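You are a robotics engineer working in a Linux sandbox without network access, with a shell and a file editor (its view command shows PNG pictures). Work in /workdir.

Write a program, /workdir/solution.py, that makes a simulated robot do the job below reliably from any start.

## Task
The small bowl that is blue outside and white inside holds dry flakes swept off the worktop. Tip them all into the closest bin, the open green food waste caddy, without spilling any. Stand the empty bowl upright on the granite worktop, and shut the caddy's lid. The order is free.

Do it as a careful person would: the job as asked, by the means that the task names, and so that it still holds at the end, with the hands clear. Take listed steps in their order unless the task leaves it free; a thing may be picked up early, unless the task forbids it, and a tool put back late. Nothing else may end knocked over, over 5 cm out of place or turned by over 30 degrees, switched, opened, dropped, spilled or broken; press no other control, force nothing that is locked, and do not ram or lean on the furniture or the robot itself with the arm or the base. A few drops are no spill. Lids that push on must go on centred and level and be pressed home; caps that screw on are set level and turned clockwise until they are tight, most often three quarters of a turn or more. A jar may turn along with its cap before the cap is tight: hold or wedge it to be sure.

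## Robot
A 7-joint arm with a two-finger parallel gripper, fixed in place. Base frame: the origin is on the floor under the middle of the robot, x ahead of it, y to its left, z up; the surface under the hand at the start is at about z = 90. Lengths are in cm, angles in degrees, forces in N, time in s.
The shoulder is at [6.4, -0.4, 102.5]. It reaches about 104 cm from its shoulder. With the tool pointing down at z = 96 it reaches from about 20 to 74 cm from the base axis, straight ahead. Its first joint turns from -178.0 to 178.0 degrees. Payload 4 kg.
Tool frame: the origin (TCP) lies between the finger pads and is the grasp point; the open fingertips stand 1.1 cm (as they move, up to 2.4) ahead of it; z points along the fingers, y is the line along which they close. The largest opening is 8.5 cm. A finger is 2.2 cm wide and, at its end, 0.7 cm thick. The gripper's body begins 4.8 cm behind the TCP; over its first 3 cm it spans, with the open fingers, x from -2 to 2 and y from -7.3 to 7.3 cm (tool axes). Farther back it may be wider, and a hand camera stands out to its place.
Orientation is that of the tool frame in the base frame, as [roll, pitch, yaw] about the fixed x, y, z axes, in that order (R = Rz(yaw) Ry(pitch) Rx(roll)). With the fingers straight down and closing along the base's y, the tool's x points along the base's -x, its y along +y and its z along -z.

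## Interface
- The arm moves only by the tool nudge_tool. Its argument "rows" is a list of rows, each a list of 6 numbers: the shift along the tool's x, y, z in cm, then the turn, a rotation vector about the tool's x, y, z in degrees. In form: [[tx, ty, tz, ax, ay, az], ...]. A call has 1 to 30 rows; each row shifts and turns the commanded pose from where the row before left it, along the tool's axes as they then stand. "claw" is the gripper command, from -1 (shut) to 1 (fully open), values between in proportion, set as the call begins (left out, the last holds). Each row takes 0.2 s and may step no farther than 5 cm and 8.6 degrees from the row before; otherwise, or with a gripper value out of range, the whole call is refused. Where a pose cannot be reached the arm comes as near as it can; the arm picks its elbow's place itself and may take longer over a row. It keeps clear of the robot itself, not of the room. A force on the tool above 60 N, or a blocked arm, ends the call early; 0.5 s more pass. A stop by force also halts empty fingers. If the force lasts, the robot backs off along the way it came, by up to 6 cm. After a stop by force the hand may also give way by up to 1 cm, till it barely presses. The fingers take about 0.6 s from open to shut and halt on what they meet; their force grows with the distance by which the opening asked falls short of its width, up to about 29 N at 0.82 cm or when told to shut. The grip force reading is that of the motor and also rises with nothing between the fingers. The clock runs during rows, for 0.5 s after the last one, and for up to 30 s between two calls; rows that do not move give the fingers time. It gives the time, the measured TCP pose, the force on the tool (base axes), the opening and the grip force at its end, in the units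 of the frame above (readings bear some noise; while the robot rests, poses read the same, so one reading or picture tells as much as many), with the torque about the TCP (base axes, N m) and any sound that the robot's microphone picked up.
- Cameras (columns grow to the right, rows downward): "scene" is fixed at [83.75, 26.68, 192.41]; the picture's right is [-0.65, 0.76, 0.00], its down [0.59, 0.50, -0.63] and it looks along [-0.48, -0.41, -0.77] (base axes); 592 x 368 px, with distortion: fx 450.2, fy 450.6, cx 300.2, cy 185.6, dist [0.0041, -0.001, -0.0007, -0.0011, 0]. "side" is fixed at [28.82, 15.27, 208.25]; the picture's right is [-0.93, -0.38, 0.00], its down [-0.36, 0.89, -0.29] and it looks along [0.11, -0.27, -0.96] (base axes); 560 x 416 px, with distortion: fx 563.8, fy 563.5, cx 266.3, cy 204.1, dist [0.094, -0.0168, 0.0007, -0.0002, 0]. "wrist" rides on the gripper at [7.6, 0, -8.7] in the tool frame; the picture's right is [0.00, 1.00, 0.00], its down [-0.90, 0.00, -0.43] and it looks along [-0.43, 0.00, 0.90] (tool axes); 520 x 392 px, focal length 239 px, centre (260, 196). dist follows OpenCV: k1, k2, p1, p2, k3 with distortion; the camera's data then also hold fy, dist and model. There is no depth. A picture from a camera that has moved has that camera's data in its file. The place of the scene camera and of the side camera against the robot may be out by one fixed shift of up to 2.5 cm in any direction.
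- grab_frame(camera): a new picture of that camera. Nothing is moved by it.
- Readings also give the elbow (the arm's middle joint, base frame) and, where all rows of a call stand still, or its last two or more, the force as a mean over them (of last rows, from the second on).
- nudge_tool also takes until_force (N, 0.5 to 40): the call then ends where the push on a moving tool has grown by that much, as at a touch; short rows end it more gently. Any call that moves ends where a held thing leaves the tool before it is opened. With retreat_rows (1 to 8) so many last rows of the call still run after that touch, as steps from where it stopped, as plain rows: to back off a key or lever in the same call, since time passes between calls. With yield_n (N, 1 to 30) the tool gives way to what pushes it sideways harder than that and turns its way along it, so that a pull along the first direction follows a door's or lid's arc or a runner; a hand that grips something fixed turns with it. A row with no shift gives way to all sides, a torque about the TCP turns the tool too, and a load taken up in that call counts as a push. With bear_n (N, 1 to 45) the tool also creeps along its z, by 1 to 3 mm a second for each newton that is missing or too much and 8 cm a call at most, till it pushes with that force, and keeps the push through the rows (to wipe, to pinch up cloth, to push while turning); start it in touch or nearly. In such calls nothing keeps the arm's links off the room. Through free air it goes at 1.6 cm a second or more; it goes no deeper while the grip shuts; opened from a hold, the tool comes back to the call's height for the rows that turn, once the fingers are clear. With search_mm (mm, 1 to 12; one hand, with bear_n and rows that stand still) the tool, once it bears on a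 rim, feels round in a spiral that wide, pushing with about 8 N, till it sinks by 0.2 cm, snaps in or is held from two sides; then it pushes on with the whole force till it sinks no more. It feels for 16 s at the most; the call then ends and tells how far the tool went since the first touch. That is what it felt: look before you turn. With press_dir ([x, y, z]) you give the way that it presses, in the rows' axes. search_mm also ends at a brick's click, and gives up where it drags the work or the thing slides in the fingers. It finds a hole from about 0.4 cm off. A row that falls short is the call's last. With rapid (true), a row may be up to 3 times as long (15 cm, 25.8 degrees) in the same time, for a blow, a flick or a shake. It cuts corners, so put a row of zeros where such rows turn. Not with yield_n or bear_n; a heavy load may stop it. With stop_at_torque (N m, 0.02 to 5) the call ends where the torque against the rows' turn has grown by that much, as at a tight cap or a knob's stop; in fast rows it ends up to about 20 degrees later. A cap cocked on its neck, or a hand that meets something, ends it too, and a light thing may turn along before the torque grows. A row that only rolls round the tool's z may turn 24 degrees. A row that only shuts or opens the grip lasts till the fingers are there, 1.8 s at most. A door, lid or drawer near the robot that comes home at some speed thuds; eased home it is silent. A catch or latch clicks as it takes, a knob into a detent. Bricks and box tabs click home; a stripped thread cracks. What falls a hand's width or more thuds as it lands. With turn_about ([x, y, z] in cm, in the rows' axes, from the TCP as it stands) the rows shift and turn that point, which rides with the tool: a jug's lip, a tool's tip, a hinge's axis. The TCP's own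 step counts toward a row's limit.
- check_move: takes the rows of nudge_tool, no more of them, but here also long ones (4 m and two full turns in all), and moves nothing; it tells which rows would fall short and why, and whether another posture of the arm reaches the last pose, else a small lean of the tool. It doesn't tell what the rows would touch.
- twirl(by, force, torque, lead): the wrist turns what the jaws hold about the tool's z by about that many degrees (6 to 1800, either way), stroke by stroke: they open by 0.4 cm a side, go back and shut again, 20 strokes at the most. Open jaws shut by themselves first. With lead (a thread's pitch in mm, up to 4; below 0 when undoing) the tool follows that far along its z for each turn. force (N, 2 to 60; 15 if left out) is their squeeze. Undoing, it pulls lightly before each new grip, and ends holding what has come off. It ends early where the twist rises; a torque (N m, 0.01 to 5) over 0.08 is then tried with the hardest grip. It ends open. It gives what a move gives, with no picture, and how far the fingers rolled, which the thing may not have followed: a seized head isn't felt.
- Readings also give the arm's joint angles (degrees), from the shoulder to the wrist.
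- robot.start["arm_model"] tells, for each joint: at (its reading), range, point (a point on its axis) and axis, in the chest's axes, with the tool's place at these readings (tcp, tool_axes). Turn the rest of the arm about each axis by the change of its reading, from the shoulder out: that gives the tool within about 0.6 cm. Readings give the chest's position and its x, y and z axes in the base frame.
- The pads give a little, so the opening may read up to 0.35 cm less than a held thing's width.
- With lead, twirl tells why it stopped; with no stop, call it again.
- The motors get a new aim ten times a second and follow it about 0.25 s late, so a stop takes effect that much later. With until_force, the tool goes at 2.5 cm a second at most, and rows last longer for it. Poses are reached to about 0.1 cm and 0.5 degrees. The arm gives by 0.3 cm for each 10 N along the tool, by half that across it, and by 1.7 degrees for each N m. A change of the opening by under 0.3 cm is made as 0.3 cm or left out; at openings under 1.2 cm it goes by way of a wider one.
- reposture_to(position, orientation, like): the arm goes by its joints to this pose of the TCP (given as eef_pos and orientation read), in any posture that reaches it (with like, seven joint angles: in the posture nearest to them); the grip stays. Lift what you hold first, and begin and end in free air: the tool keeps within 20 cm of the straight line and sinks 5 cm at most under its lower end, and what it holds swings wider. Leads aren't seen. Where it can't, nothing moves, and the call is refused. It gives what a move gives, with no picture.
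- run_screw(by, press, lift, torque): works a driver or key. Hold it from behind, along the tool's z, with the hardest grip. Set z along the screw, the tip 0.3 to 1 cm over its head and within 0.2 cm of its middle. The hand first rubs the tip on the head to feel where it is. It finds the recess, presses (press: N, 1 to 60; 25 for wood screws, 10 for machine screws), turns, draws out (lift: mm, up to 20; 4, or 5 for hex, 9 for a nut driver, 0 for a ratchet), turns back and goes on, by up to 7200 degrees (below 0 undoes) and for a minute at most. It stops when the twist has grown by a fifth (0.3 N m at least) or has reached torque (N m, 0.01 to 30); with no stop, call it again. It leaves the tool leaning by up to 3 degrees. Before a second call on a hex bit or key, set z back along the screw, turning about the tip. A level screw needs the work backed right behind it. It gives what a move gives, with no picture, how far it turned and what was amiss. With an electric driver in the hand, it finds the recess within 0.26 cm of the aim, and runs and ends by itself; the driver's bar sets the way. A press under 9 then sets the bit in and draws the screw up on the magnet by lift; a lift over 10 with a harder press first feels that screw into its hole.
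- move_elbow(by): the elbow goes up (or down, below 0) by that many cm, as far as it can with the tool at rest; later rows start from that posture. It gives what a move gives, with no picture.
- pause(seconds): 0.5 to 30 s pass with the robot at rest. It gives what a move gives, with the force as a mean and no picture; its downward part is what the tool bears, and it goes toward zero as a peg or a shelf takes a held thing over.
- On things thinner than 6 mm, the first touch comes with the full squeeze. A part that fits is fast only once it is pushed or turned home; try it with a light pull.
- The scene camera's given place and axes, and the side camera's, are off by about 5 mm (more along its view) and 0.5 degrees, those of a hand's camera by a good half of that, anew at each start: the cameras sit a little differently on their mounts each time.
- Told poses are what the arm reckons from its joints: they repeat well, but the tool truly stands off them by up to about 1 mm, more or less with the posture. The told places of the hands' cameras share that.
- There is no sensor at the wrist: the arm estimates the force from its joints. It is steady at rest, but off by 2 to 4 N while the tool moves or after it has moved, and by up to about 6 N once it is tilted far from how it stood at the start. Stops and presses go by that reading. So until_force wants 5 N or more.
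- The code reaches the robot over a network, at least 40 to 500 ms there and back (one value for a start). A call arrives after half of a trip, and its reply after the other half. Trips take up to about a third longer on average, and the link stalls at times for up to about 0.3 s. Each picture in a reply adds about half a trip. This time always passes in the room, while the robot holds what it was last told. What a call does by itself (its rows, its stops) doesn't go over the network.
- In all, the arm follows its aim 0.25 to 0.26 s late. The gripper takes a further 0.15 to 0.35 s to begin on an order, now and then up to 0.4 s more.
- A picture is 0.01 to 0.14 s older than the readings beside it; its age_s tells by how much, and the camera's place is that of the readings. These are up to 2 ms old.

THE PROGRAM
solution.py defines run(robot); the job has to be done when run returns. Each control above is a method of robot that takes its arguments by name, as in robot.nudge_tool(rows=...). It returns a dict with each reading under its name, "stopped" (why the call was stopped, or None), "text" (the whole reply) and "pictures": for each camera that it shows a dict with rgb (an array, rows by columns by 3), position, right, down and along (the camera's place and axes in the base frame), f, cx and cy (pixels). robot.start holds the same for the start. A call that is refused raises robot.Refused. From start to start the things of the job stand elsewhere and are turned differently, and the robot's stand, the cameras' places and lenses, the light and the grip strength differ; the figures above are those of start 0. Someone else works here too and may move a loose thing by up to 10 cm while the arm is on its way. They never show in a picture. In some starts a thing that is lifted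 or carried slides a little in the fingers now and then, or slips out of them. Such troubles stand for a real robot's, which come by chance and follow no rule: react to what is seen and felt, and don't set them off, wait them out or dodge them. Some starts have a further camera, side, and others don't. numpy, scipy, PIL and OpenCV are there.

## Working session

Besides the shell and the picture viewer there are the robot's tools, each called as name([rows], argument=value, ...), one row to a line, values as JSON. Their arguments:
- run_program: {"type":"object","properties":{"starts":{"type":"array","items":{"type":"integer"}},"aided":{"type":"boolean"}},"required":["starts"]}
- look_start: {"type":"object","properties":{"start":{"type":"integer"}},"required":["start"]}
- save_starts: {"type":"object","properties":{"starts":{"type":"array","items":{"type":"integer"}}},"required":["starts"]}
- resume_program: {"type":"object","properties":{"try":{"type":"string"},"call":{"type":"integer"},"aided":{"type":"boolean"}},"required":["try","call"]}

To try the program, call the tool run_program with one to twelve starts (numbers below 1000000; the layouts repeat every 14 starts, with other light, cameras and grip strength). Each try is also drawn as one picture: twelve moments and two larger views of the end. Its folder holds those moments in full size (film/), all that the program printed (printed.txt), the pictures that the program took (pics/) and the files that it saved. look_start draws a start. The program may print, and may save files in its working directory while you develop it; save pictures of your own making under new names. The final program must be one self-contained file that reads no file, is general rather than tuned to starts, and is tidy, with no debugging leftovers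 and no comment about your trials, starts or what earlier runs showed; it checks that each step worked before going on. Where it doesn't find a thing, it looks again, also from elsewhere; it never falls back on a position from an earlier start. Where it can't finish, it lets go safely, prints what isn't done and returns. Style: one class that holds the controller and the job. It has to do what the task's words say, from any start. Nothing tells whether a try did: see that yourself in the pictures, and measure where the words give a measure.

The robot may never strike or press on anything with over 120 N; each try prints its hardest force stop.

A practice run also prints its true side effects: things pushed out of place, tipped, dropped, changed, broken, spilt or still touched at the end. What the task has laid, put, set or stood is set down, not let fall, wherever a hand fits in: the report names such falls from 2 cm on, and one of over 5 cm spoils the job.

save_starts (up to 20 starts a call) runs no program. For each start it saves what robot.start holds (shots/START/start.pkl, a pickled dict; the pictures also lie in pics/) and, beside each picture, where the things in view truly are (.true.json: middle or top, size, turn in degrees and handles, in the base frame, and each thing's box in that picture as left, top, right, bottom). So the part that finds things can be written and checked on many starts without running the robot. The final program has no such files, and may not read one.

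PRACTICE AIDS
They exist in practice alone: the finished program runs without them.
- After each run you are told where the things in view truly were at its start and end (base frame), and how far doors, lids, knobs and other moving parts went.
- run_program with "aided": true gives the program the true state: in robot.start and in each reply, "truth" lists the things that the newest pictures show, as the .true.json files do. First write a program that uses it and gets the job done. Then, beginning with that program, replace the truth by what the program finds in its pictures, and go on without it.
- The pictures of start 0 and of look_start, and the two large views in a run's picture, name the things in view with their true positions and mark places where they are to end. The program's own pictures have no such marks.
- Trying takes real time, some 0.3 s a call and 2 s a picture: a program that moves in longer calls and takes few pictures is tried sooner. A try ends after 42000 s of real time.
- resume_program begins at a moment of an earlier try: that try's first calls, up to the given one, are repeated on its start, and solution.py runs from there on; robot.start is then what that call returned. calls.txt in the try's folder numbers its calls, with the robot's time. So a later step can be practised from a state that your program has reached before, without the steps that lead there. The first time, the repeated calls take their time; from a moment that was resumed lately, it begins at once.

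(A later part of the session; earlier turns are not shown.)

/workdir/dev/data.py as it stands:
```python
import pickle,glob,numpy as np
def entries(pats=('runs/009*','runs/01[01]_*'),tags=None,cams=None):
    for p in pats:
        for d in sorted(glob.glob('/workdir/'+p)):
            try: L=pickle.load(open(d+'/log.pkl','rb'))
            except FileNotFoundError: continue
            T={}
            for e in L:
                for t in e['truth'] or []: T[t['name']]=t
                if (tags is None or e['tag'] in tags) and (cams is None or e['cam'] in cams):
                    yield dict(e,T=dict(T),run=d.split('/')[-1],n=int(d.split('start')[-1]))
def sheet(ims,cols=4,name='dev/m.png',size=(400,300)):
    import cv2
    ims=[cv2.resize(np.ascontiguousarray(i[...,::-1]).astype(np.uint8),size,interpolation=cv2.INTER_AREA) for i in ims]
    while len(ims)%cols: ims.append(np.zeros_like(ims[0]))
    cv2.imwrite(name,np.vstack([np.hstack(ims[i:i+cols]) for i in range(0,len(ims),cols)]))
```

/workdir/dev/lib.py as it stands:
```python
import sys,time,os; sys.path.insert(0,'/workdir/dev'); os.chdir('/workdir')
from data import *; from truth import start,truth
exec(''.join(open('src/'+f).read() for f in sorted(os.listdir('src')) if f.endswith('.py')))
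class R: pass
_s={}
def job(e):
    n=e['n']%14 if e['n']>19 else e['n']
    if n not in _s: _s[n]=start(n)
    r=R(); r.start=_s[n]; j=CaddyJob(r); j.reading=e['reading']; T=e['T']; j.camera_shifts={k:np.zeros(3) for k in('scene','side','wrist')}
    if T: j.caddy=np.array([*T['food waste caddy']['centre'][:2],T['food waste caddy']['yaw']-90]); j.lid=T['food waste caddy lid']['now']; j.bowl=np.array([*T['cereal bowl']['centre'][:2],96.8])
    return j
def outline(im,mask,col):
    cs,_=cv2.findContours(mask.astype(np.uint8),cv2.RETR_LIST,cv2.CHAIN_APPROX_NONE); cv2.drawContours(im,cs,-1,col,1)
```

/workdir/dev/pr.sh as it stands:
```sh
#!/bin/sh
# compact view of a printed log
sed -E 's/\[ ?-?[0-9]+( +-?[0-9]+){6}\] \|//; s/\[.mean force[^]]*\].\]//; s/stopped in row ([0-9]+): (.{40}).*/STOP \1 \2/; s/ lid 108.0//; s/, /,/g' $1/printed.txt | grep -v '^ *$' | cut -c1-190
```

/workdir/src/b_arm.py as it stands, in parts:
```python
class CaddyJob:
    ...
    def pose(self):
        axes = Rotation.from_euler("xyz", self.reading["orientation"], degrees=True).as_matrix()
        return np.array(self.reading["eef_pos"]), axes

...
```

run_program(starts=[101,102,103,104,105,106,107,108,109,110,111,112], aided=true)

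```text
start 101: the program ran to its end; ended at 174 s after 127 calls; force stops 0; side effects: none; picture: runs/017_start101/film.png
truly, at the start (base frame, cm): cereal bowl middle [53.9, -48.4, 93.4], turned -102.0 degrees; food waste caddy middle [62.6, -5.7, 99.4], turned -166.0 degrees; food waste caddy lid middle [65.8, -18.3, 117.9], turned to 108.0 degrees (shut 0.0, open 108.0); food waste caddy handle middle [64.9, -14.8, 105.3], turned to -94.0 degrees (shut -94.0, open 94.0); tall glass middle [72.5, -30.0, 97.5], turned -90.0 degrees; tall glass middle [80.5, -19.0, 97.5], turned -90.0 degrees; top island storage unit drawer middle [65.2, -27.0, 78.0], slid to 0.0 (shut 0.0, open 47.5)
truly, at the end (base frame, cm): cereal bowl middle [51.4, -47.5, 93.4], turned -94.0 degrees; food waste caddy middle [62.6, -5.7, 99.4], turned -166.0 degrees; island worktop top [97.0, 28.0, 90.0], turned -90.0 degrees; food waste caddy lid middle [62.6, -5.6, 109.5], turned to -0.0 degrees (shut 0.0, open 108.0); food waste caddy handle middle [64.9, -14.8, 105.3], turned to -94.0 degrees (shut -94.0, open 94.0)
truly, parts that move: food waste caddy lid turns from 0 (shut) to 108 (open) degrees: 108 at the start, -0 to 108 on the way, -0 at the end; food waste caddy handle turns from -94 (shut) to 94 (open) degrees: -94 at the start, -94 to -94 on the way, -94 at the end; top island storage unit drawer slides from 0 (shut) to 475 (open) mm: 0 at the start, 0 to 0 on the way, 0 at the end; dial turns from 0 (shut) to 355 (open) degrees: 0 at the start, 0 to 0 on the way, 0 at the end; kitchen scale tare button slides from 0 (shut) to 2 (open) mm: -0 at the start, -0 to -0 on the way, -0 at the end

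start 102: the program ran to its end; ended at 145 s after 124 calls; force stops 0; side effects: none; picture: runs/017_start102/film.png
truly, at the start (base frame, cm): cereal bowl middle [66.9, -33.7, 93.4], turned -36.0 degrees; food waste caddy middle [63.0, 12.9, 99.4], turned -11.0 degrees; island worktop top [107.0, 23.0, 90.0], turned -90.0 degrees; food waste caddy lid middle [65.5, 25.7, 117.9], turned to 108.0 degrees (shut 0.0, open 108.0); food waste caddy handle middle [64.8, 22.1, 105.3], turned to -94.0 degrees (shut -94.0, open 94.0)
truly, at the end (base frame, cm): cereal bowl middle [67.8, -33.4, 93.4], turned -36.0 degrees; food waste caddy middle [63.0, 12.9, 99.4], turned -11.0 degrees; island worktop top [107.0, 23.0, 90.0], turned -90.0 degrees; food waste caddy lid middle [63.0, 12.8, 109.5], turned to -0.0 degrees (shut 0.0, open 108.0); food waste caddy handle middle [64.8, 22.1, 105.3], turned to -94.0 degrees (shut -94.0, open 94.0)
truly, parts that move: food waste caddy lid turns from 0 (shut) to 108 (open) degrees: 108 at the start, -0 to 108 on the way, -0 at the end; food waste caddy handle turns from -94 (shut) to 94 (open) degrees: -94 at the start, -94 to -94 on the way, -94 at the end; top island storage unit drawer slides from 0 (shut) to 475 (open) mm: 0 at the start, 0 to 0 on the way, 0 at the end; dial turns from 0 (shut) to 355 (open) degrees: 0 at the start, 0 to 0 on the way, 0 at the end

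start 103: the program ran to its end; ended at 132 s after 107 calls; force stops 0; side effects: bowl was dropped, not set down; picture: runs/017_start103/film.png
truly, at the start (base frame, cm): cereal bowl middle [64.1, -26.2, 93.4], turned 12.0 degrees; food waste caddy middle [64.7, -1.7, 99.4], turned 69.0 degrees; island worktop top [102.0, 28.0, 90.0], turned -90.0 degrees; food waste caddy lid middle [52.6, 3.0, 117.9], turned to 108.0 degrees (shut 0.0, open 108.0); food waste caddy handle middle [56.0, 1.7, 105.3], turned to -94.0 degrees (shut -94.0, open 94.0)
truly, at the end (base frame, cm): cereal bowl middle [21.3, -8.3, 8.0], turned 30.0 degrees; food waste caddy middle [66.1, 1.4, 99.4], turned 72.0 degrees; island worktop top [102.0, 28.0, 90.0], turned -90.0 degrees; food waste caddy lid middle [53.8, 5.5, 117.9], turned to 108.0 degrees (shut 0.0, open 108.0); food waste caddy handle middle [57.2, 4.4, 105.3], turned to -94.0 degrees (shut -94.0, open 94.0)
truly, parts that move: food waste caddy lid turns from 0 (shut) to 108 (open) degrees: 108 at the start, 108 to 108 on the way, 108 at the end; food waste caddy handle turns from -94 (shut) to 94 (open) degrees: -94 at the start, -94 to -94 on the way, -94 at the end; dial turns from 0 (shut) to 355 (open) degrees: 0 at the start, 0 to 0 on the way, 0 at the end; kitchen scale tare button slides from 0 (shut) to 2 (open) mm: -0 at the start, -0 to -0 on the way, -0 at the end; top island storage unit drawer slides from 0 (shut) to 475 (open) mm: 0 at the start, 0 to 0 on the way, 0 at the end; second island storage unit drawer slides from 0 (shut) to 475 (open) mm: 0 at the start, 0 to 0 on the way, 0 at the end

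start 104: the program ran to its end; ended at 134 s after 128 calls; force stops 0; side effects: none; picture: runs/017_start104/film.png
truly, at the start (base frame, cm): cereal bowl middle [70.7, -50.5, 93.4], turned 158.0 degrees; food waste caddy middle [56.8, 10.6, 99.4], turned -156.0 degrees; island worktop top [102.0, 23.0, 90.0], turned -90.0 degrees; food waste caddy lid middle [62.1, -1.3, 117.9], turned to 108.0 degrees (shut 0.0, open 108.0); food waste caddy handle middle [60.6, 2.0, 105.3], turned to -94.0 degrees (shut -94.0, open 94.0)
truly, at the end (base frame, cm): cereal bowl middle [70.0, -50.6, 93.4], turned 169.0 degrees; food waste caddy middle [56.8, 10.6, 99.4], turned -156.0 degrees; island worktop top [102.0, 23.0, 90.0], turned -90.0 degrees; food waste caddy lid middle [56.8, 10.7, 109.5], turned to -0.0 degrees (shut 0.0, open 108.0); food waste caddy handle middle [60.6, 2.0, 105.3], turned to -94.0 degrees (shut -94.0, open 94.0)
truly, parts that move: food waste caddy lid turns from 0 (shut) to 108 (open) degrees: 108 at the start, -0 to 108 on the way, -0 at the end; food waste caddy handle turns from -94 (shut) to 94 (open) degrees: -94 at the start, -94 to -94 on the way, -94 at the end; dial turns from 0 (shut) to 355 (open) degrees: 0 at the start, 0 to 0 on the way, 0 at the end; top island storage unit drawer slides from 0 (shut) to 475 (open) mm: 0 at the start, 0 to 0 on the way, 0 at the end; kitchen scale tare button slides from 0 (shut) to 2 (open) mm: -0 at the start, -0 to -0 on the way, -0 at the end

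start 105: the program ran to its end; ended at 154 s after 107 calls; force stops 0; side effects: none; picture: runs/017_start105/film.png
truly, at the start (base frame, cm): cereal bowl middle [64.4, -39.0, 93.4], turned 4.0 degrees; food waste caddy middle [65.0, -10.1, 99.4], turned 3.0 degrees; island worktop top [102.0, 18.0, 90.0], turned -90.0 degrees; food waste caddy lid middle [64.2, 2.9, 117.9], turned to 108.0 degrees (shut 0.0, open 108.0); food waste caddy handle middle [64.5, -0.8, 105.3], turned to -94.0 degrees (shut -94.0, open 94.0); tall glass middle [85.4, -29.0, 97.5], turned -90.0 degrees; tall glass middle [77.4, -40.0, 97.5], turned -90.0 degrees
truly, at the end (base frame, cm): cereal bowl middle [63.9, -38.8, 93.4], turned 18.0 degrees; food waste caddy middle [65.0, -10.1, 99.4], turned 3.0 degrees; island worktop top [102.0, 18.0, 90.0], turned -90.0 degrees; food waste caddy lid middle [65.0, -10.2, 109.5], turned to -0.0 degrees (shut 0.0, open 108.0); food waste caddy handle middle [64.5, -0.8, 105.3], turned to -94.0 degrees (shut -94.0, open 94.0)
truly, parts that move: food waste caddy lid turns from 0 (shut) to 108 (open) degrees: 108 at the start, -0 to 108 on the way, -0 at the end; food waste caddy handle turns from -94 (shut) to 94 (open) degrees: -94 at the start, -94 to -94 on the way, -94 at the end; dial turns from 0 (shut) to 355 (open) degrees: 0 at the start, 0 to 0 on the way, 0 at the end; top island storage unit drawer slides from 0 (shut) to 475 (open) mm: 0 at the start, 0 to 0 on the way, 0 at the end; kitchen scale tare button slides from 0 (shut) to 2 (open) mm: -0 at the start, -0 to -0 on the way, -0 at the end

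start 106: the program ran to its end; ended at 149 s after 116 calls; force stops 0; side effects: none; picture: runs/017_start106/film.png
truly, at the start (base frame, cm): cereal bowl middle [66.5, -49.9, 93.4], turned -107.0 degrees; food waste caddy middle [63.7, -16.2, 99.4], turned 78.0 degrees; island worktop top [102.0, 23.0, 90.0], turned -90.0 degrees; food waste caddy lid middle [51.0, -13.5, 117.9], turned to 108.0 degrees (shut 0.0, open 108.0); food waste caddy handle middle [54.6, -14.2, 105.3], turned to -94.0 degrees (shut -94.0, open 94.0)
truly, at the end (base frame, cm): cereal bowl middle [66.1, -49.7, 93.4], turned -110.0 degrees; food waste caddy middle [63.7, -16.2, 99.4], turned 78.0 degrees; island worktop top [102.0, 23.0, 90.0], turned -90.0 degrees; food waste caddy lid middle [63.8, -16.2, 109.5], turned to -0.0 degrees (shut 0.0, open 108.0); food waste caddy handle middle [54.6, -14.2, 105.3], turned to -94.0 degrees (shut -94.0, open 94.0)
truly, parts that move: food waste caddy lid turns from 0 (shut) to 108 (open) degrees: 108 at the start, -0 to 108 on the way, -0 at the end; food waste caddy handle turns from -94 (shut) to 94 (open) degrees: -94 at the start, -94 to -94 on the way, -94 at the end; dial turns from 0 (shut) to 355 (open) degrees: 0 at the start, 0 to 0 on the way, 0 at the end; kitchen scale tare button slides from 0 (shut) to 2 (open) mm: -0 at the start, -0 to -0 on the way, -0 at the end; top island storage unit drawer slides from 0 (shut) to 475 (open) mm: 0 at the start, 0 to 0 on the way, 0 at the end

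start 107: the program ran to its end; ended at 138 s after 109 calls; force stops 0; side effects: none; picture: runs/017_start107/film.png
truly, at the start (base frame, cm): cereal bowl middle [63.5, -49.9, 93.4], turned 61.0 degrees; food waste caddy middle [56.5, -22.6, 99.4], turned -21.0 degrees; island worktop top [102.0, 18.0, 90.0], turned -90.0 degrees; food waste caddy lid middle [61.3, -10.5, 117.9], turned to 108.0 degrees (shut 0.0, open 108.0); food waste caddy handle middle [59.9, -13.9, 105.3], turned to -94.0 degrees (shut -94.0, open 94.0)
truly, at the end (base frame, cm): cereal bowl middle [62.6, -49.9, 93.4], turned 70.0 degrees; food waste caddy middle [56.5, -22.6, 99.4], turned -21.0 degrees; island worktop top [102.0, 18.0, 90.0], turned -90.0 degrees; food waste caddy lid middle [56.5, -22.7, 109.5], turned to -0.0 degrees (shut 0.0, open 108.0); food waste caddy handle middle [59.9, -13.9, 105.3], turned to -94.0 degrees (shut -94.0, open 94.0)
truly, parts that move: food waste caddy lid turns from 0 (shut) to 108 (open) degrees: 108 at the start, -0 to 108 on the way, -0 at the end; food waste caddy handle turns from -94 (shut) to 94 (open) degrees: -94 at the start, -94 to -94 on the way, -94 at the end; dial turns from 0 (shut) to 355 (open) degrees: 0 at the start, 0 to 0 on the way, 0 at the end; top island storage unit drawer slides from 0 (shut) to 475 (open) mm: 0 at the start, 0 to 0 on the way, 0 at the end; kitchen scale tare button slides from 0 (shut) to 2 (open) mm: -0 at the start, -0 to -0 on the way, -0 at the end; second island storage unit drawer slides from 0 (shut) to 475 (open) mm: 0 at the start, 0 to 0 on the way, 0 at the end

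start 108: the program ran to its end; ended at 121 s after 111 calls; force stops 0; side effects: none; picture: runs/017_start108/film.png
truly, at the start (base frame, cm): cereal bowl middle [63.4, -22.1, 93.4], turned -86.0 degrees; food waste caddy middle [56.5, 5.4, 99.4], turned 17.0 degrees; island worktop top [102.0, 23.0, 90.0], turned -90.0 degrees; food waste caddy lid middle [52.8, 17.9, 117.9], turned to 108.0 degrees (shut 0.0, open 108.0); food waste caddy handle middle [53.8, 14.4, 105.3], turned to -94.0 degrees (shut -94.0, open 94.0)
truly, at the end (base frame, cm): cereal bowl middle [64.7, -21.8, 93.4], turned -80.0 degrees; food waste caddy middle [56.5, 5.4, 99.4], turned 17.0 degrees; island worktop top [102.0, 23.0, 90.0], turned -90.0 degrees; food waste caddy lid middle [56.5, 5.3, 109.5], turned to -0.0 degrees (shut 0.0, open 108.0); food waste caddy handle middle [53.8, 14.4, 105.3], turned to -94.0 degrees (shut -94.0, open 94.0)
truly, parts that move: food waste caddy lid turns from 0 (shut) to 108 (open) degrees: 108 at the start, -0 to 108 on the way, -0 at the end; food waste caddy handle turns from -94 (shut) to 94 (open) degrees: -94 at the start, -94 to -94 on the way, -94 at the end; top island storage unit drawer slides from 0 (shut) to 475 (open) mm: 0 at the start, 0 to 0 on the way, 0 at the end

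start 109: the program ran to its end; ended at 120 s after 111 calls; force stops 0; side effects: none; picture: runs/017_start109/film.png
truly, at the start (base frame, cm): cereal bowl middle [54.6, -46.0, 93.4], turned 0.0 degrees; food waste caddy middle [63.8, -7.8, 99.4], turned 101.0 degrees; island worktop top [97.0, 23.0, 90.0], turned -90.0 degrees; food waste caddy lid middle [51.0, -10.4, 117.9], turned to 108.0 degrees (shut 0.0, open 108.0); food waste caddy handle middle [54.6, -9.6, 105.3], turned to -94.0 degrees (shut -94.0, open 94.0); banana peel middle [83.2, 28.4, 93.6], turned -90.0 degrees; foot end of the peeled banana middle [83.8, 24.2, 94.2], turned 104.0 degrees
truly, at the end (base frame, cm): cereal bowl middle [54.0, -46.6, 93.4], turned 3.0 degrees; food waste caddy middle [63.8, -7.8, 99.4], turned 101.0 degrees; island worktop top [97.0, 23.0, 90.0], turned -90.0 degrees; food waste caddy lid middle [63.9, -7.8, 109.5], turned to -0.0 degrees (shut 0.0, open 108.0); food waste caddy handle middle [54.6, -9.6, 105.3], turned to -94.0 degrees (shut -94.0, open 94.0)
truly, parts that move: food waste caddy lid turns from 0 (shut) to 108 (open) degrees: 108 at the start, -0 to 108 on the way, -0 at the end; food waste caddy handle turns from -94 (shut) to 94 (open) degrees: -94 at the start, -94 to -94 on the way, -94 at the end; dial turns from 0 (shut) to 355 (open) degrees: 0 at the start, 0 to 0 on the way, 0 at the end; top island storage unit drawer slides from 0 (shut) to 475 (open) mm: 0 at the start, 0 to 0 on the way, 0 at the end

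start 110: the program ran to its end; ended at 122 s after 120 calls; force stops 0; side effects: none; picture: runs/017_start110/film.png
truly, at the start (base frame, cm): cereal bowl middle [54.9, -27.8, 93.4], turned 90.0 degrees; food waste caddy middle [52.4, 8.8, 99.4], turned 106.0 degrees; island worktop top [97.0, 28.0, 90.0], turned -90.0 degrees; food waste caddy lid middle [39.9, 5.2, 117.9], turned to 108.0 degrees (shut 0.0, open 108.0); food waste caddy handle middle [43.4, 6.2, 105.3], turned to -94.0 degrees (shut -94.0, open 94.0); tall glass middle [79.0, -26.8, 97.5], turned -90.0 degrees; top island storage unit drawer middle [65.2, -27.0, 78.0], slid to 0.0 (shut 0.0, open 47.5); dial middle [76.0, -44.8, 94.8], turned to 0.0 degrees (shut 0.0, open 355.0); kitchen timer middle [76.0, -44.8, 91.7], turned -80.0 degrees
truly, at the end (base frame, cm): cereal bowl middle [53.7, -28.2, 93.4], turned 91.0 degrees; food waste caddy middle [52.4, 8.8, 99.4], turned 106.0 degrees; island worktop top [97.0, 28.0, 90.0], turned -90.0 degrees; food waste caddy lid middle [52.5, 8.8, 109.5], turned to -0.0 degrees (shut 0.0, open 108.0); food waste caddy handle middle [43.4, 6.2, 105.3], turned to -94.0 degrees (shut -94.0, open 94.0)
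truly, parts that move: food waste caddy lid turns from 0 (shut) to 108 (open) degrees: 108 at the start, -0 to 108 on the way, -0 at the end; food waste caddy handle turns from -94 (shut) to 94 (open) degrees: -94 at the start, -94 to -94 on the way, -94 at the end; top island storage unit drawer slides from 0 (shut) to 475 (open) mm: 0 at the start, 0 to 0 on the way, 0 at the end; dial turns from 0 (shut) to 355 (open) degrees: 0 at the start, 0 to 0 on the way, 0 at the end; kitchen scale tare button slides from 0 (shut) to 2 (open) mm: -0 at the start, -0 to -0 on the way, -0 at the end

start 111: the program ran to its end; ended at 147 s after 116 calls; force stops 0; side effects: none; picture: runs/017_start111/film.png
truly, at the start (base frame, cm): cereal bowl middle [58.8, -49.2, 93.4], turned 39.0 degrees; food waste caddy middle [57.0, -12.6, 99.4], turned -154.0 degrees; island worktop top [102.0, 18.0, 90.0], turned -90.0 degrees; food waste caddy lid middle [62.8, -24.3, 117.9], turned to 108.0 degrees (shut 0.0, open 108.0); food waste caddy handle middle [61.1, -21.0, 105.3], turned to -94.0 degrees (shut -94.0, open 94.0); banana peel middle [88.2, 23.4, 93.6], turned -90.0 degrees
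truly, at the end (base frame, cm): cereal bowl middle [58.9, -48.8, 93.4], turned 35.0 degrees; food waste caddy middle [57.0, -12.6, 99.4], turned -154.0 degrees; island worktop top [102.0, 18.0, 90.0], turned -90.0 degrees; food waste caddy lid middle [56.9, -12.5, 109.5], turned to -0.0 degrees (shut 0.0, open 108.0); food waste caddy handle middle [61.1, -21.0, 105.3], turned to -94.0 degrees (shut -94.0, open 94.0)
truly, parts that move: food waste caddy lid turns from 0 (shut) to 108 (open) degrees: 108 at the start, -0 to 108 on the way, -0 at the end; food waste caddy handle turns from -94 (shut) to 94 (open) degrees: -94 at the start, -94 to -94 on the way, -94 at the end; dial turns from 0 (shut) to 355 (open) degrees: 0 at the start, 0 to 0 on the way, 0 at the end; top island storage unit drawer slides from 0 (shut) to 475 (open) mm: 0 at the start, 0 to 0 on the way, 0 at the end; kitchen scale tare button slides from 0 (shut) to 2 (open) mm: -0 at the start, -0 to -0 on the way, -0 at the end

start 112: the program ran to its end; ended at 145 s after 111 calls; force stops 0; side effects: none; picture: runs/017_start112/film.png
truly, at the start (base frame, cm): cereal bowl middle [60.4, -28.8, 93.4], turned -7.0 degrees; food waste caddy middle [50.2, 4.3, 99.4], turned 103.0 degrees; food waste caddy lid middle [37.5, 1.3, 117.9], turned to 108.0 degrees (shut 0.0, open 108.0); food waste caddy handle middle [41.1, 2.1, 105.3], turned to -94.0 degrees (shut -94.0, open 94.0); carrot top middle [87.4, 4.5, 90.9], turned -91.0 degrees; carrot peeling middle [88.1, -0.7, 90.7], turned -88.0 degrees; vegetable peeler middle [90.7, -4.0, 94.3], turned -150.0 degrees; tall glass middle [79.0, -30.7, 97.5], turned -90.0 degrees; tall glass middle [87.0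, -19.7, 97.5], turned -90.0 degrees
truly, at the end (base frame, cm): cereal bowl middle [60.6, -28.5, 93.4], turned -4.0 degrees; food waste caddy middle [50.2, 4.3, 99.4], turned 103.0 degrees; food waste caddy lid middle [50.3, 4.3, 109.5], turned to -0.0 degrees (shut 0.0, open 108.0); food waste caddy handle middle [41.1, 2.1, 105.3], turned to -94.0 degrees (shut -94.0, open 94.0)
truly, parts that move: food waste caddy lid turns from 0 (shut) to 108 (open) degrees: 108 at the start, -0 to 108 on the way, -0 at the end; food waste caddy handle turns from -94 (shut) to 94 (open) degrees: -94 at the start, -94 to -94 on the way, -94 at the end; dial turns from 0 (shut) to 355 (open) degrees: 0 at the start, 0 to 0 on the way, 0 at the end; top island storage unit drawer slides from 0 (shut) to 475 (open) mm: 0 at the start, 0 to 0 on the way, 0 at the end; kitchen scale tare button slides from 0 (shut) to 2 (open) mm: -0 at the start, -0 to -0 on the way, -0 at the end; second island storage unit drawer slides from 0 (shut) to 475 (open) mm: 0 at the start, 0 to 0 on the way, 0 at the end
```

```bash
cd /workdir && dev/pr.sh runs/017_start103 | sed -n '/reach_over/,/find_bowl/p'; for d in runs/017*; do echo $d $(grep -hE "Setback|done|Giving|watch_caddy" $d/printed.txt) $(grep -c watch_held $d/printed.txt); done
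```

```text
>> reach_over_bowl
  nudge 19.4 [48.14,-15.87,126.76] F [1.0,1.2,0.3] op 4.04 0.0  bowl [64.1,-26.2,93.4] 0  
   # plan_job (side=-1.0 heading=96 slant=27 swivel=17 lip=-21 twist=6.7 veer=0.7 hover=2.5 gap=3.8 aim_x=0.4 aim_y=-0.1 round=61 lift_x=1.0 lift_y=-0.4 sway=-10,3.81)
  repos 32.7 [54.61,-19.41,119.62] F [1.0,1.8,1.0] op 4.04 0.0  bowl [64.1,-26.2,93.4] 0  
  repos 34.6 [58.19,-24.78,115.25] F [1.2,1.7,-0.1] op 4.04 0.0  bowl [64.1,-26.2,93.4] 0  
  repos 36.5 [59.53,-31.08,114.76] F [0.9,0.5,0.8] op 4.04 0.0  bowl [64.1,-26.2,93.4] 0  
   # watch_standing_bowl 0.39
>> pick_bowl
  nudge 40.1 [56.56,-31.62,101.4] F [0.8,2.0,1.2] op 4.04 0.0  bowl [64.1,-26.2,93.4] 0  
   # watch_standing_bowl 0.17
  nudge 42.2 [58.48,-30.27,95.77] F [0.3,0.9,0.7] op 4.04 0.2  bowl [64.1,-26.2,93.4] 0  
   # watch_standing_bowl 0.29
  nudge 44.5 [58.44,-30.3,95.72] F [0.4,0.6,0.0] op 1.24 21.7  bowl [64.3,-26.1,93.5] 0  
  nudge 47.9 [59.32,-30.8,114.76] F [0.9,1.1,-2.5] op 1.24 21.6  bowl [65.2,-26.6,112.6] 1  
   # fit_held_bowl (([-7.4  0.5 -0.8],..),0.78)
>> pour
   # revise_plan 1.31
  nudge 53.1 [63.43,-17.25,120.98] F [0.9,0.2,-2.7] op 1.24 21.8  bowl [63.1,-10.0,118.9] 2  
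   # fit_held_bowl (([-7.5  0.5 -1. ],..),0.75)
   # watch_lid False
>> tip
  nudge 58.5 [65.75,-11.09,125.66] F [0.9,-0.5,-2.9] op 1.2 22.0 [  8  36   4  29  35 101  22] | bowl [63.9,-9.0,118.7] 57  
   # fit_held_bowl (([-7.6  0.5 -0.8],..),0.77)
  nudge 65.2 [68.66,6.29,123.22] F [0.3,-0.9,-2.2] op 1.12 21.9  bowl [65.7,0.3,119.6] 130  
  nudge 67.4 [68.64,6.29,123.33] F [1.0,1.1,-2.3] op 1.08 22.1  bowl [66.0,0.1,119.6] 128  
  nudge 72.5 [63.54,-17.25,120.91] F [1.8,0.6,-2.0] op 1.08 21.9  bowl [63.8,-9.9,118.8] 7  
   # fit_held_bowl (([-7.1  0.5 -1.2],..),0.78)
   # watch_held_bowl True
>> put_back
   # revise_plan 1.41
  nudge 76.3 [59.47,-24.85,118.65] F [2.2,0.8,-3.1] op 1.08 21.8  bowl [63.9,-19.1,116.0] 1  
   # fit_held_bowl (([-7.2  0.5 -0.6],..),0.72)
  nudge 80.6 [57.93,-28.98,100.33] F [0.5,0.4,-2.6] op 0.96 21.8  bowl [64.9,-26.4,96.4] 7  
   # fit_held_bowl (([-7.6  0.5 -0.2],..),0.73)
   # watch_held_bowl True
   # revise_plan 4.07
  nudge 87.9 [43.67,-23.36,130.09] F [1.3,0.5,-3.4] op 0.96 21.8  bowl [51.2,-22.3,126.6] 2  
   # fit_held_bowl (([-8.2  0.5  0.9],..),0.65)
   # watch_held_bowl True
   # revise_plan 2.04
  nudge 91.8 [40.98,-25.58,132.63] F [0.6,1.0,-2.2] op 0.96 21.6  bowl [48.3,-24.1,128.7] 5  
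   # fit_held_bowl (([-7.9  0.5  0.2],..),0.71)
  nudge 96.4 [54.83,-27.97,102.49] F [1.0,0.3,-1.9] op 0.4 18.4  bowl [61.7,-26.5,96.8] 9  
   # fit_held_bowl (([-8.7  0.6  1.9],..),0.73)
   # watch_held_bowl True
   # revise_plan 5.31
  nudge 101.5 [49.19,-25.98,132.11] F [1.1,-0.3,-2.9] op 0.6 21.4  bowl [55.6,-24.3,125.2] 18  
   # fit_held_bowl (([-8.3  0.5  1.4],..),0.68)
   # watch_held_bowl True
   # revise_plan 1.64
  nudge 105.2 [50.42,-23.46,135.51] F [1.6,1.0,0.5] op 0.0 14.8  bowl [33.6,-14.1,76.2] 165 STOP 8 the held thing left the tool; the comman
>> flakes_left
   # watch_standing_bowl inf
>> find_bowl
runs/017_start101 The job is done. 2
runs/017_start102 The job is done. 2
runs/017_start103 Giving up: the bowl isn't to be seen upright on the worktop. Not done: shut the caddy's lid; stand the bowl on the worktop. 5
runs/017_start104 The job is done. 1
runs/017_start105 The job is done. 1
runs/017_start106 The job is done. 3
runs/017_start107 The job is done. 1
runs/017_start108 The job is done. 0
runs/017_start109 The job is done. 1
runs/017_start110 The job is done. 3
runs/017_start111 The job is done. 0
runs/017_start112 The job is done. 0
```

View /workdir/runs/017_start103/film.png

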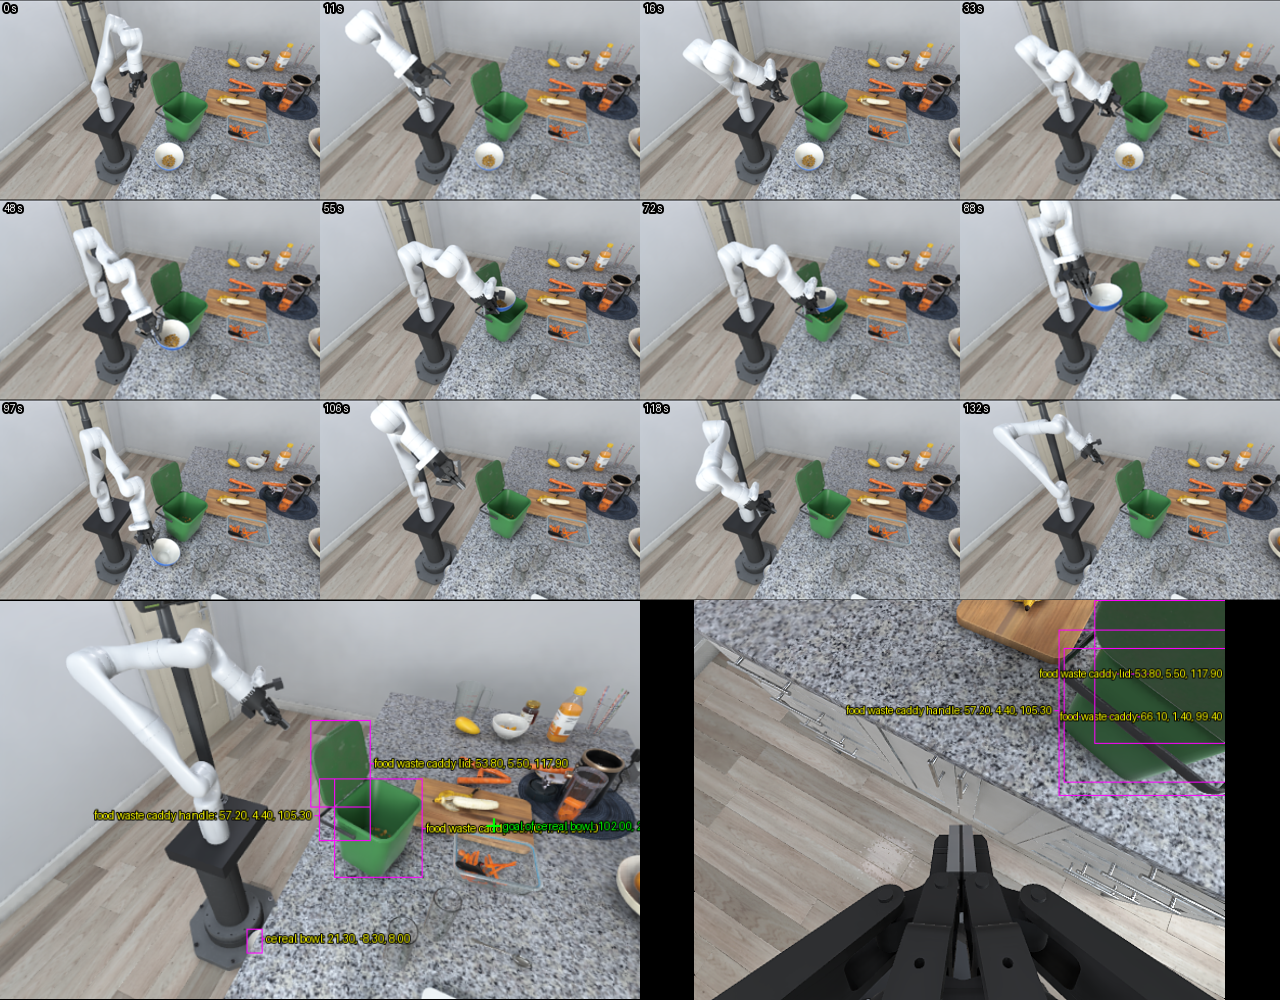

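```bash
cd /workdir && cat > dev/slides.py <<'E'
exec(open('/workdir/dev/lib.py').read())
last=None
for e in entries(sys.argv[1:],tags=['watch_held_bowl'],cams=['wrist']):
    j=job(e); p,A=j.pose(); rel=(e['T']['cereal bowl']['centre']-p)@A; r=e['reading']
    if e['run']!=last: last=e['run']; r0=rel; t0=r['time_s']; print('\n'+last[4:],'gf%.0f'%r['grip_force'],end=' ')
    print(f"| {r['time_s']-t0:.0f}s",' '.join('%.1f'%x for x in rel-r0),r['opening'],end=' ')
E
python3 dev/slides.py 'runs/01[67]*' | sed 's/-0\.0/0/g; s/ 0\.0/ 0/g; s/0\./\./g'
```

```text
start100 gf21 | 0s 0 0 0 1.21 | 6s .1 .1 .1 1.21 | 13s .1 .1 0 1.21 | 28s .2 0 .1 1.21 | 32s .1 0 .2 1.21 | 38s 0 0 .2 1.21 | 45s 0 0 .1 1.21 
start11 gf20 | 0s 0 0 0 1.27 | 4s .1 .1 -.1 1.27 | 9s 0 0 0 1.27 | 15s .1 0 -.1 1.27 | 28s .7 -.6 -.2 1.13 | 32s .8 -.6 -.3 1.13 | 36s .8 -.6 -.3 1.13 | 43s .8 -.8 -.4 1.13 
start4 gf33 | 0s 0 0 0 1.15 | 4s 0 -.1 .1 1.15 | 8s -.1 0 0 1.15 | 12s 0 0 .1 1.15 | 18s 0 -.1 .1 1.15 | 32s .1 -.1 .6 1.08 | 36s -.3 -.1 1.1 1.0 | 40s -.8 -.8 2.3 .36 | 45s -1.1 -.9 3.0 .36 | 51s -1.1 -.8 2.8 .32 
start101 gf36 | 0s 0 0 0 1.27 | 6s .4 -.1 .3 1.25 | 11s .3 0 .3 1.25 | 19s .5 -.2 .2 1.25 | 35s .2 -.5 .4 1.08 | 39s .2 -.4 .3 1.08 | 45s .2 -.4 .3 1.08 | 50s -.4 .2 1.3 .52 | 58s -.5 .2 1.4 .52 | 64s -.5 .2 1.4 .52 | 70s -.6 .3 1.6 .48 | 77s -.5 .2 1.5 .48 
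start102 gf28 | 0s 0 0 0 1.37 | 4s 0 0 0 1.37 | 9s 0 .1 0 1.37 | 13s .2 0 .2 1.33 | 18s .3 -.1 .3 1.33 | 32s 1.4 .7 -.4 1.26 | 36s 1.3 .7 -.4 1.26 | 40s 1.2 .7 -.2 1.18 | 45s 1.0 .5 .1 1.26 | 50s 1.1 .6 .1 1.18 | 52s 1.2 .6 0 1.18 | 54s 1.2 .7 0 1.18 
start103 gf22 | 0s 0 0 0 1.24 | 5s .1 -.1 -.2 1.24 | 11s .1 -.1 -.3 1.2 | 25s .6 -.3 .1 1.08 | 28s .6 -.2 .3 1.08 | 33s .7 0 1.6 .96 | 40s .7 -.1 1.6 .96 | 44s .7 0 1.6 .96 | 49s .1 .8 3.1 .4 | 54s -.7 2.6 4.6 .6 
start104 gf44 | 0s 0 0 0 1.25 | 4s 0 0 .1 1.25 | 8s .1 0 .2 1.25 | 12s 0 .1 .1 1.25 | 17s 0 .1 .1 1.25 | 30s 0 0 .1 1.2 | 33s .1 .1 .2 1.2 | 36s .1 .1 .1 1.2 | 40s 0 .1 .1 1.2 | 44s .1 0 .1 1.2 | 49s 0 .1 .1 1.2 
start105 gf25 | 0s 0 0 0 1.24 | 7s .4 -.4 -.1 1.08 | 15s 0 -.4 .6 .92 | 32s -.3 .3 1.4 .4 | 36s -.3 .3 1.4 .4 | 42s -.4 .4 1.3 .44 | 50s -.3 .3 1.1 .4 
start106 gf31 | 0s 0 0 0 1.29 | 5s 0 .1 .1 1.29 | 9s 0 .1 0 1.29 | 15s -.3 .5 .4 1.29 | 29s .5 -.2 0 1.23 | 35s 0 .3 .7 1.29 | 42s 0 .4 .9 1.29 | 46s 0 .3 .8 1.29 | 53s .2 .3 .6 1.29 
start107 gf27 | 0s 0 0 0 1.2 | 6s -.1 -.1 .1 1.2 | 12s .1 -.2 -.1 1.16 | 29s .1 -.3 -.1 1.12 | 32s .1 -.2 -.1 1.12 | 36s .2 -.2 0 1.12 | 42s .2 -.2 -.1 1.12 
start108 gf38 | 0s 0 0 0 1.25 | 4s 0 -.1 0 1.25 | 7s 0 0 0 1.25 | 12s .1 .1 .2 1.2 | 26s .1 .2 .6 1.09 | 29s 0 .1 .6 1.09 | 33s 0 .2 .6 1.09 | 38s 0 .2 .6 1.09 
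start109 gf30 | 0s 0 0 0 1.23 | 4s 0 .1 0 1.23 | 8s 0 .1 0 1.23 | 13s 0 .1 -.1 1.23 | 27s .3 .1 .2 1.21 | 30s .2 .1 .2 1.21 | 34s .2 .1 .2 1.21 | 39s .2 .1 .2 1.21 
start110 gf40 | 0s 0 0 0 1.25 | 4s 0 0 .1 1.25 | 8s 0 0 0 1.25 | 11s -.1 0 .1 1.25 | 16s 0 0 0 1.25 | 28s 0 0 0 1.25 | 32s -.1 0 .1 1.25 | 35s 0 0 0 1.25 | 39s -.1 0 .1 1.25 | 45s 0 0 0 1.25 
start111 gf33 | 0s 0 0 0 1.12 | 6s .1 0 0 1.12 | 11s .1 0 0 1.12 | 18s .1 0 0 1.12 | 32s .2 .1 0 1.12 | 36s .2 0 0 1.12 | 41s .1 0 0 1.12 | 45s .2 -.1 0 1.12 | 52s .1 -.1 .1 1.12 
start112 gf26 | 0s 0 0 0 1.28 | 5s 0 .1 .1 1.28 | 10s 0 .1 0 1.28 | 16s .2 .1 -.2 1.24 | 30s .3 -.1 -.1 1.24 | 35s .3 0 -.2 1.24 | 41s .3 0 -.1 1.24 | 47s .3 0 -.1 1.24 
```

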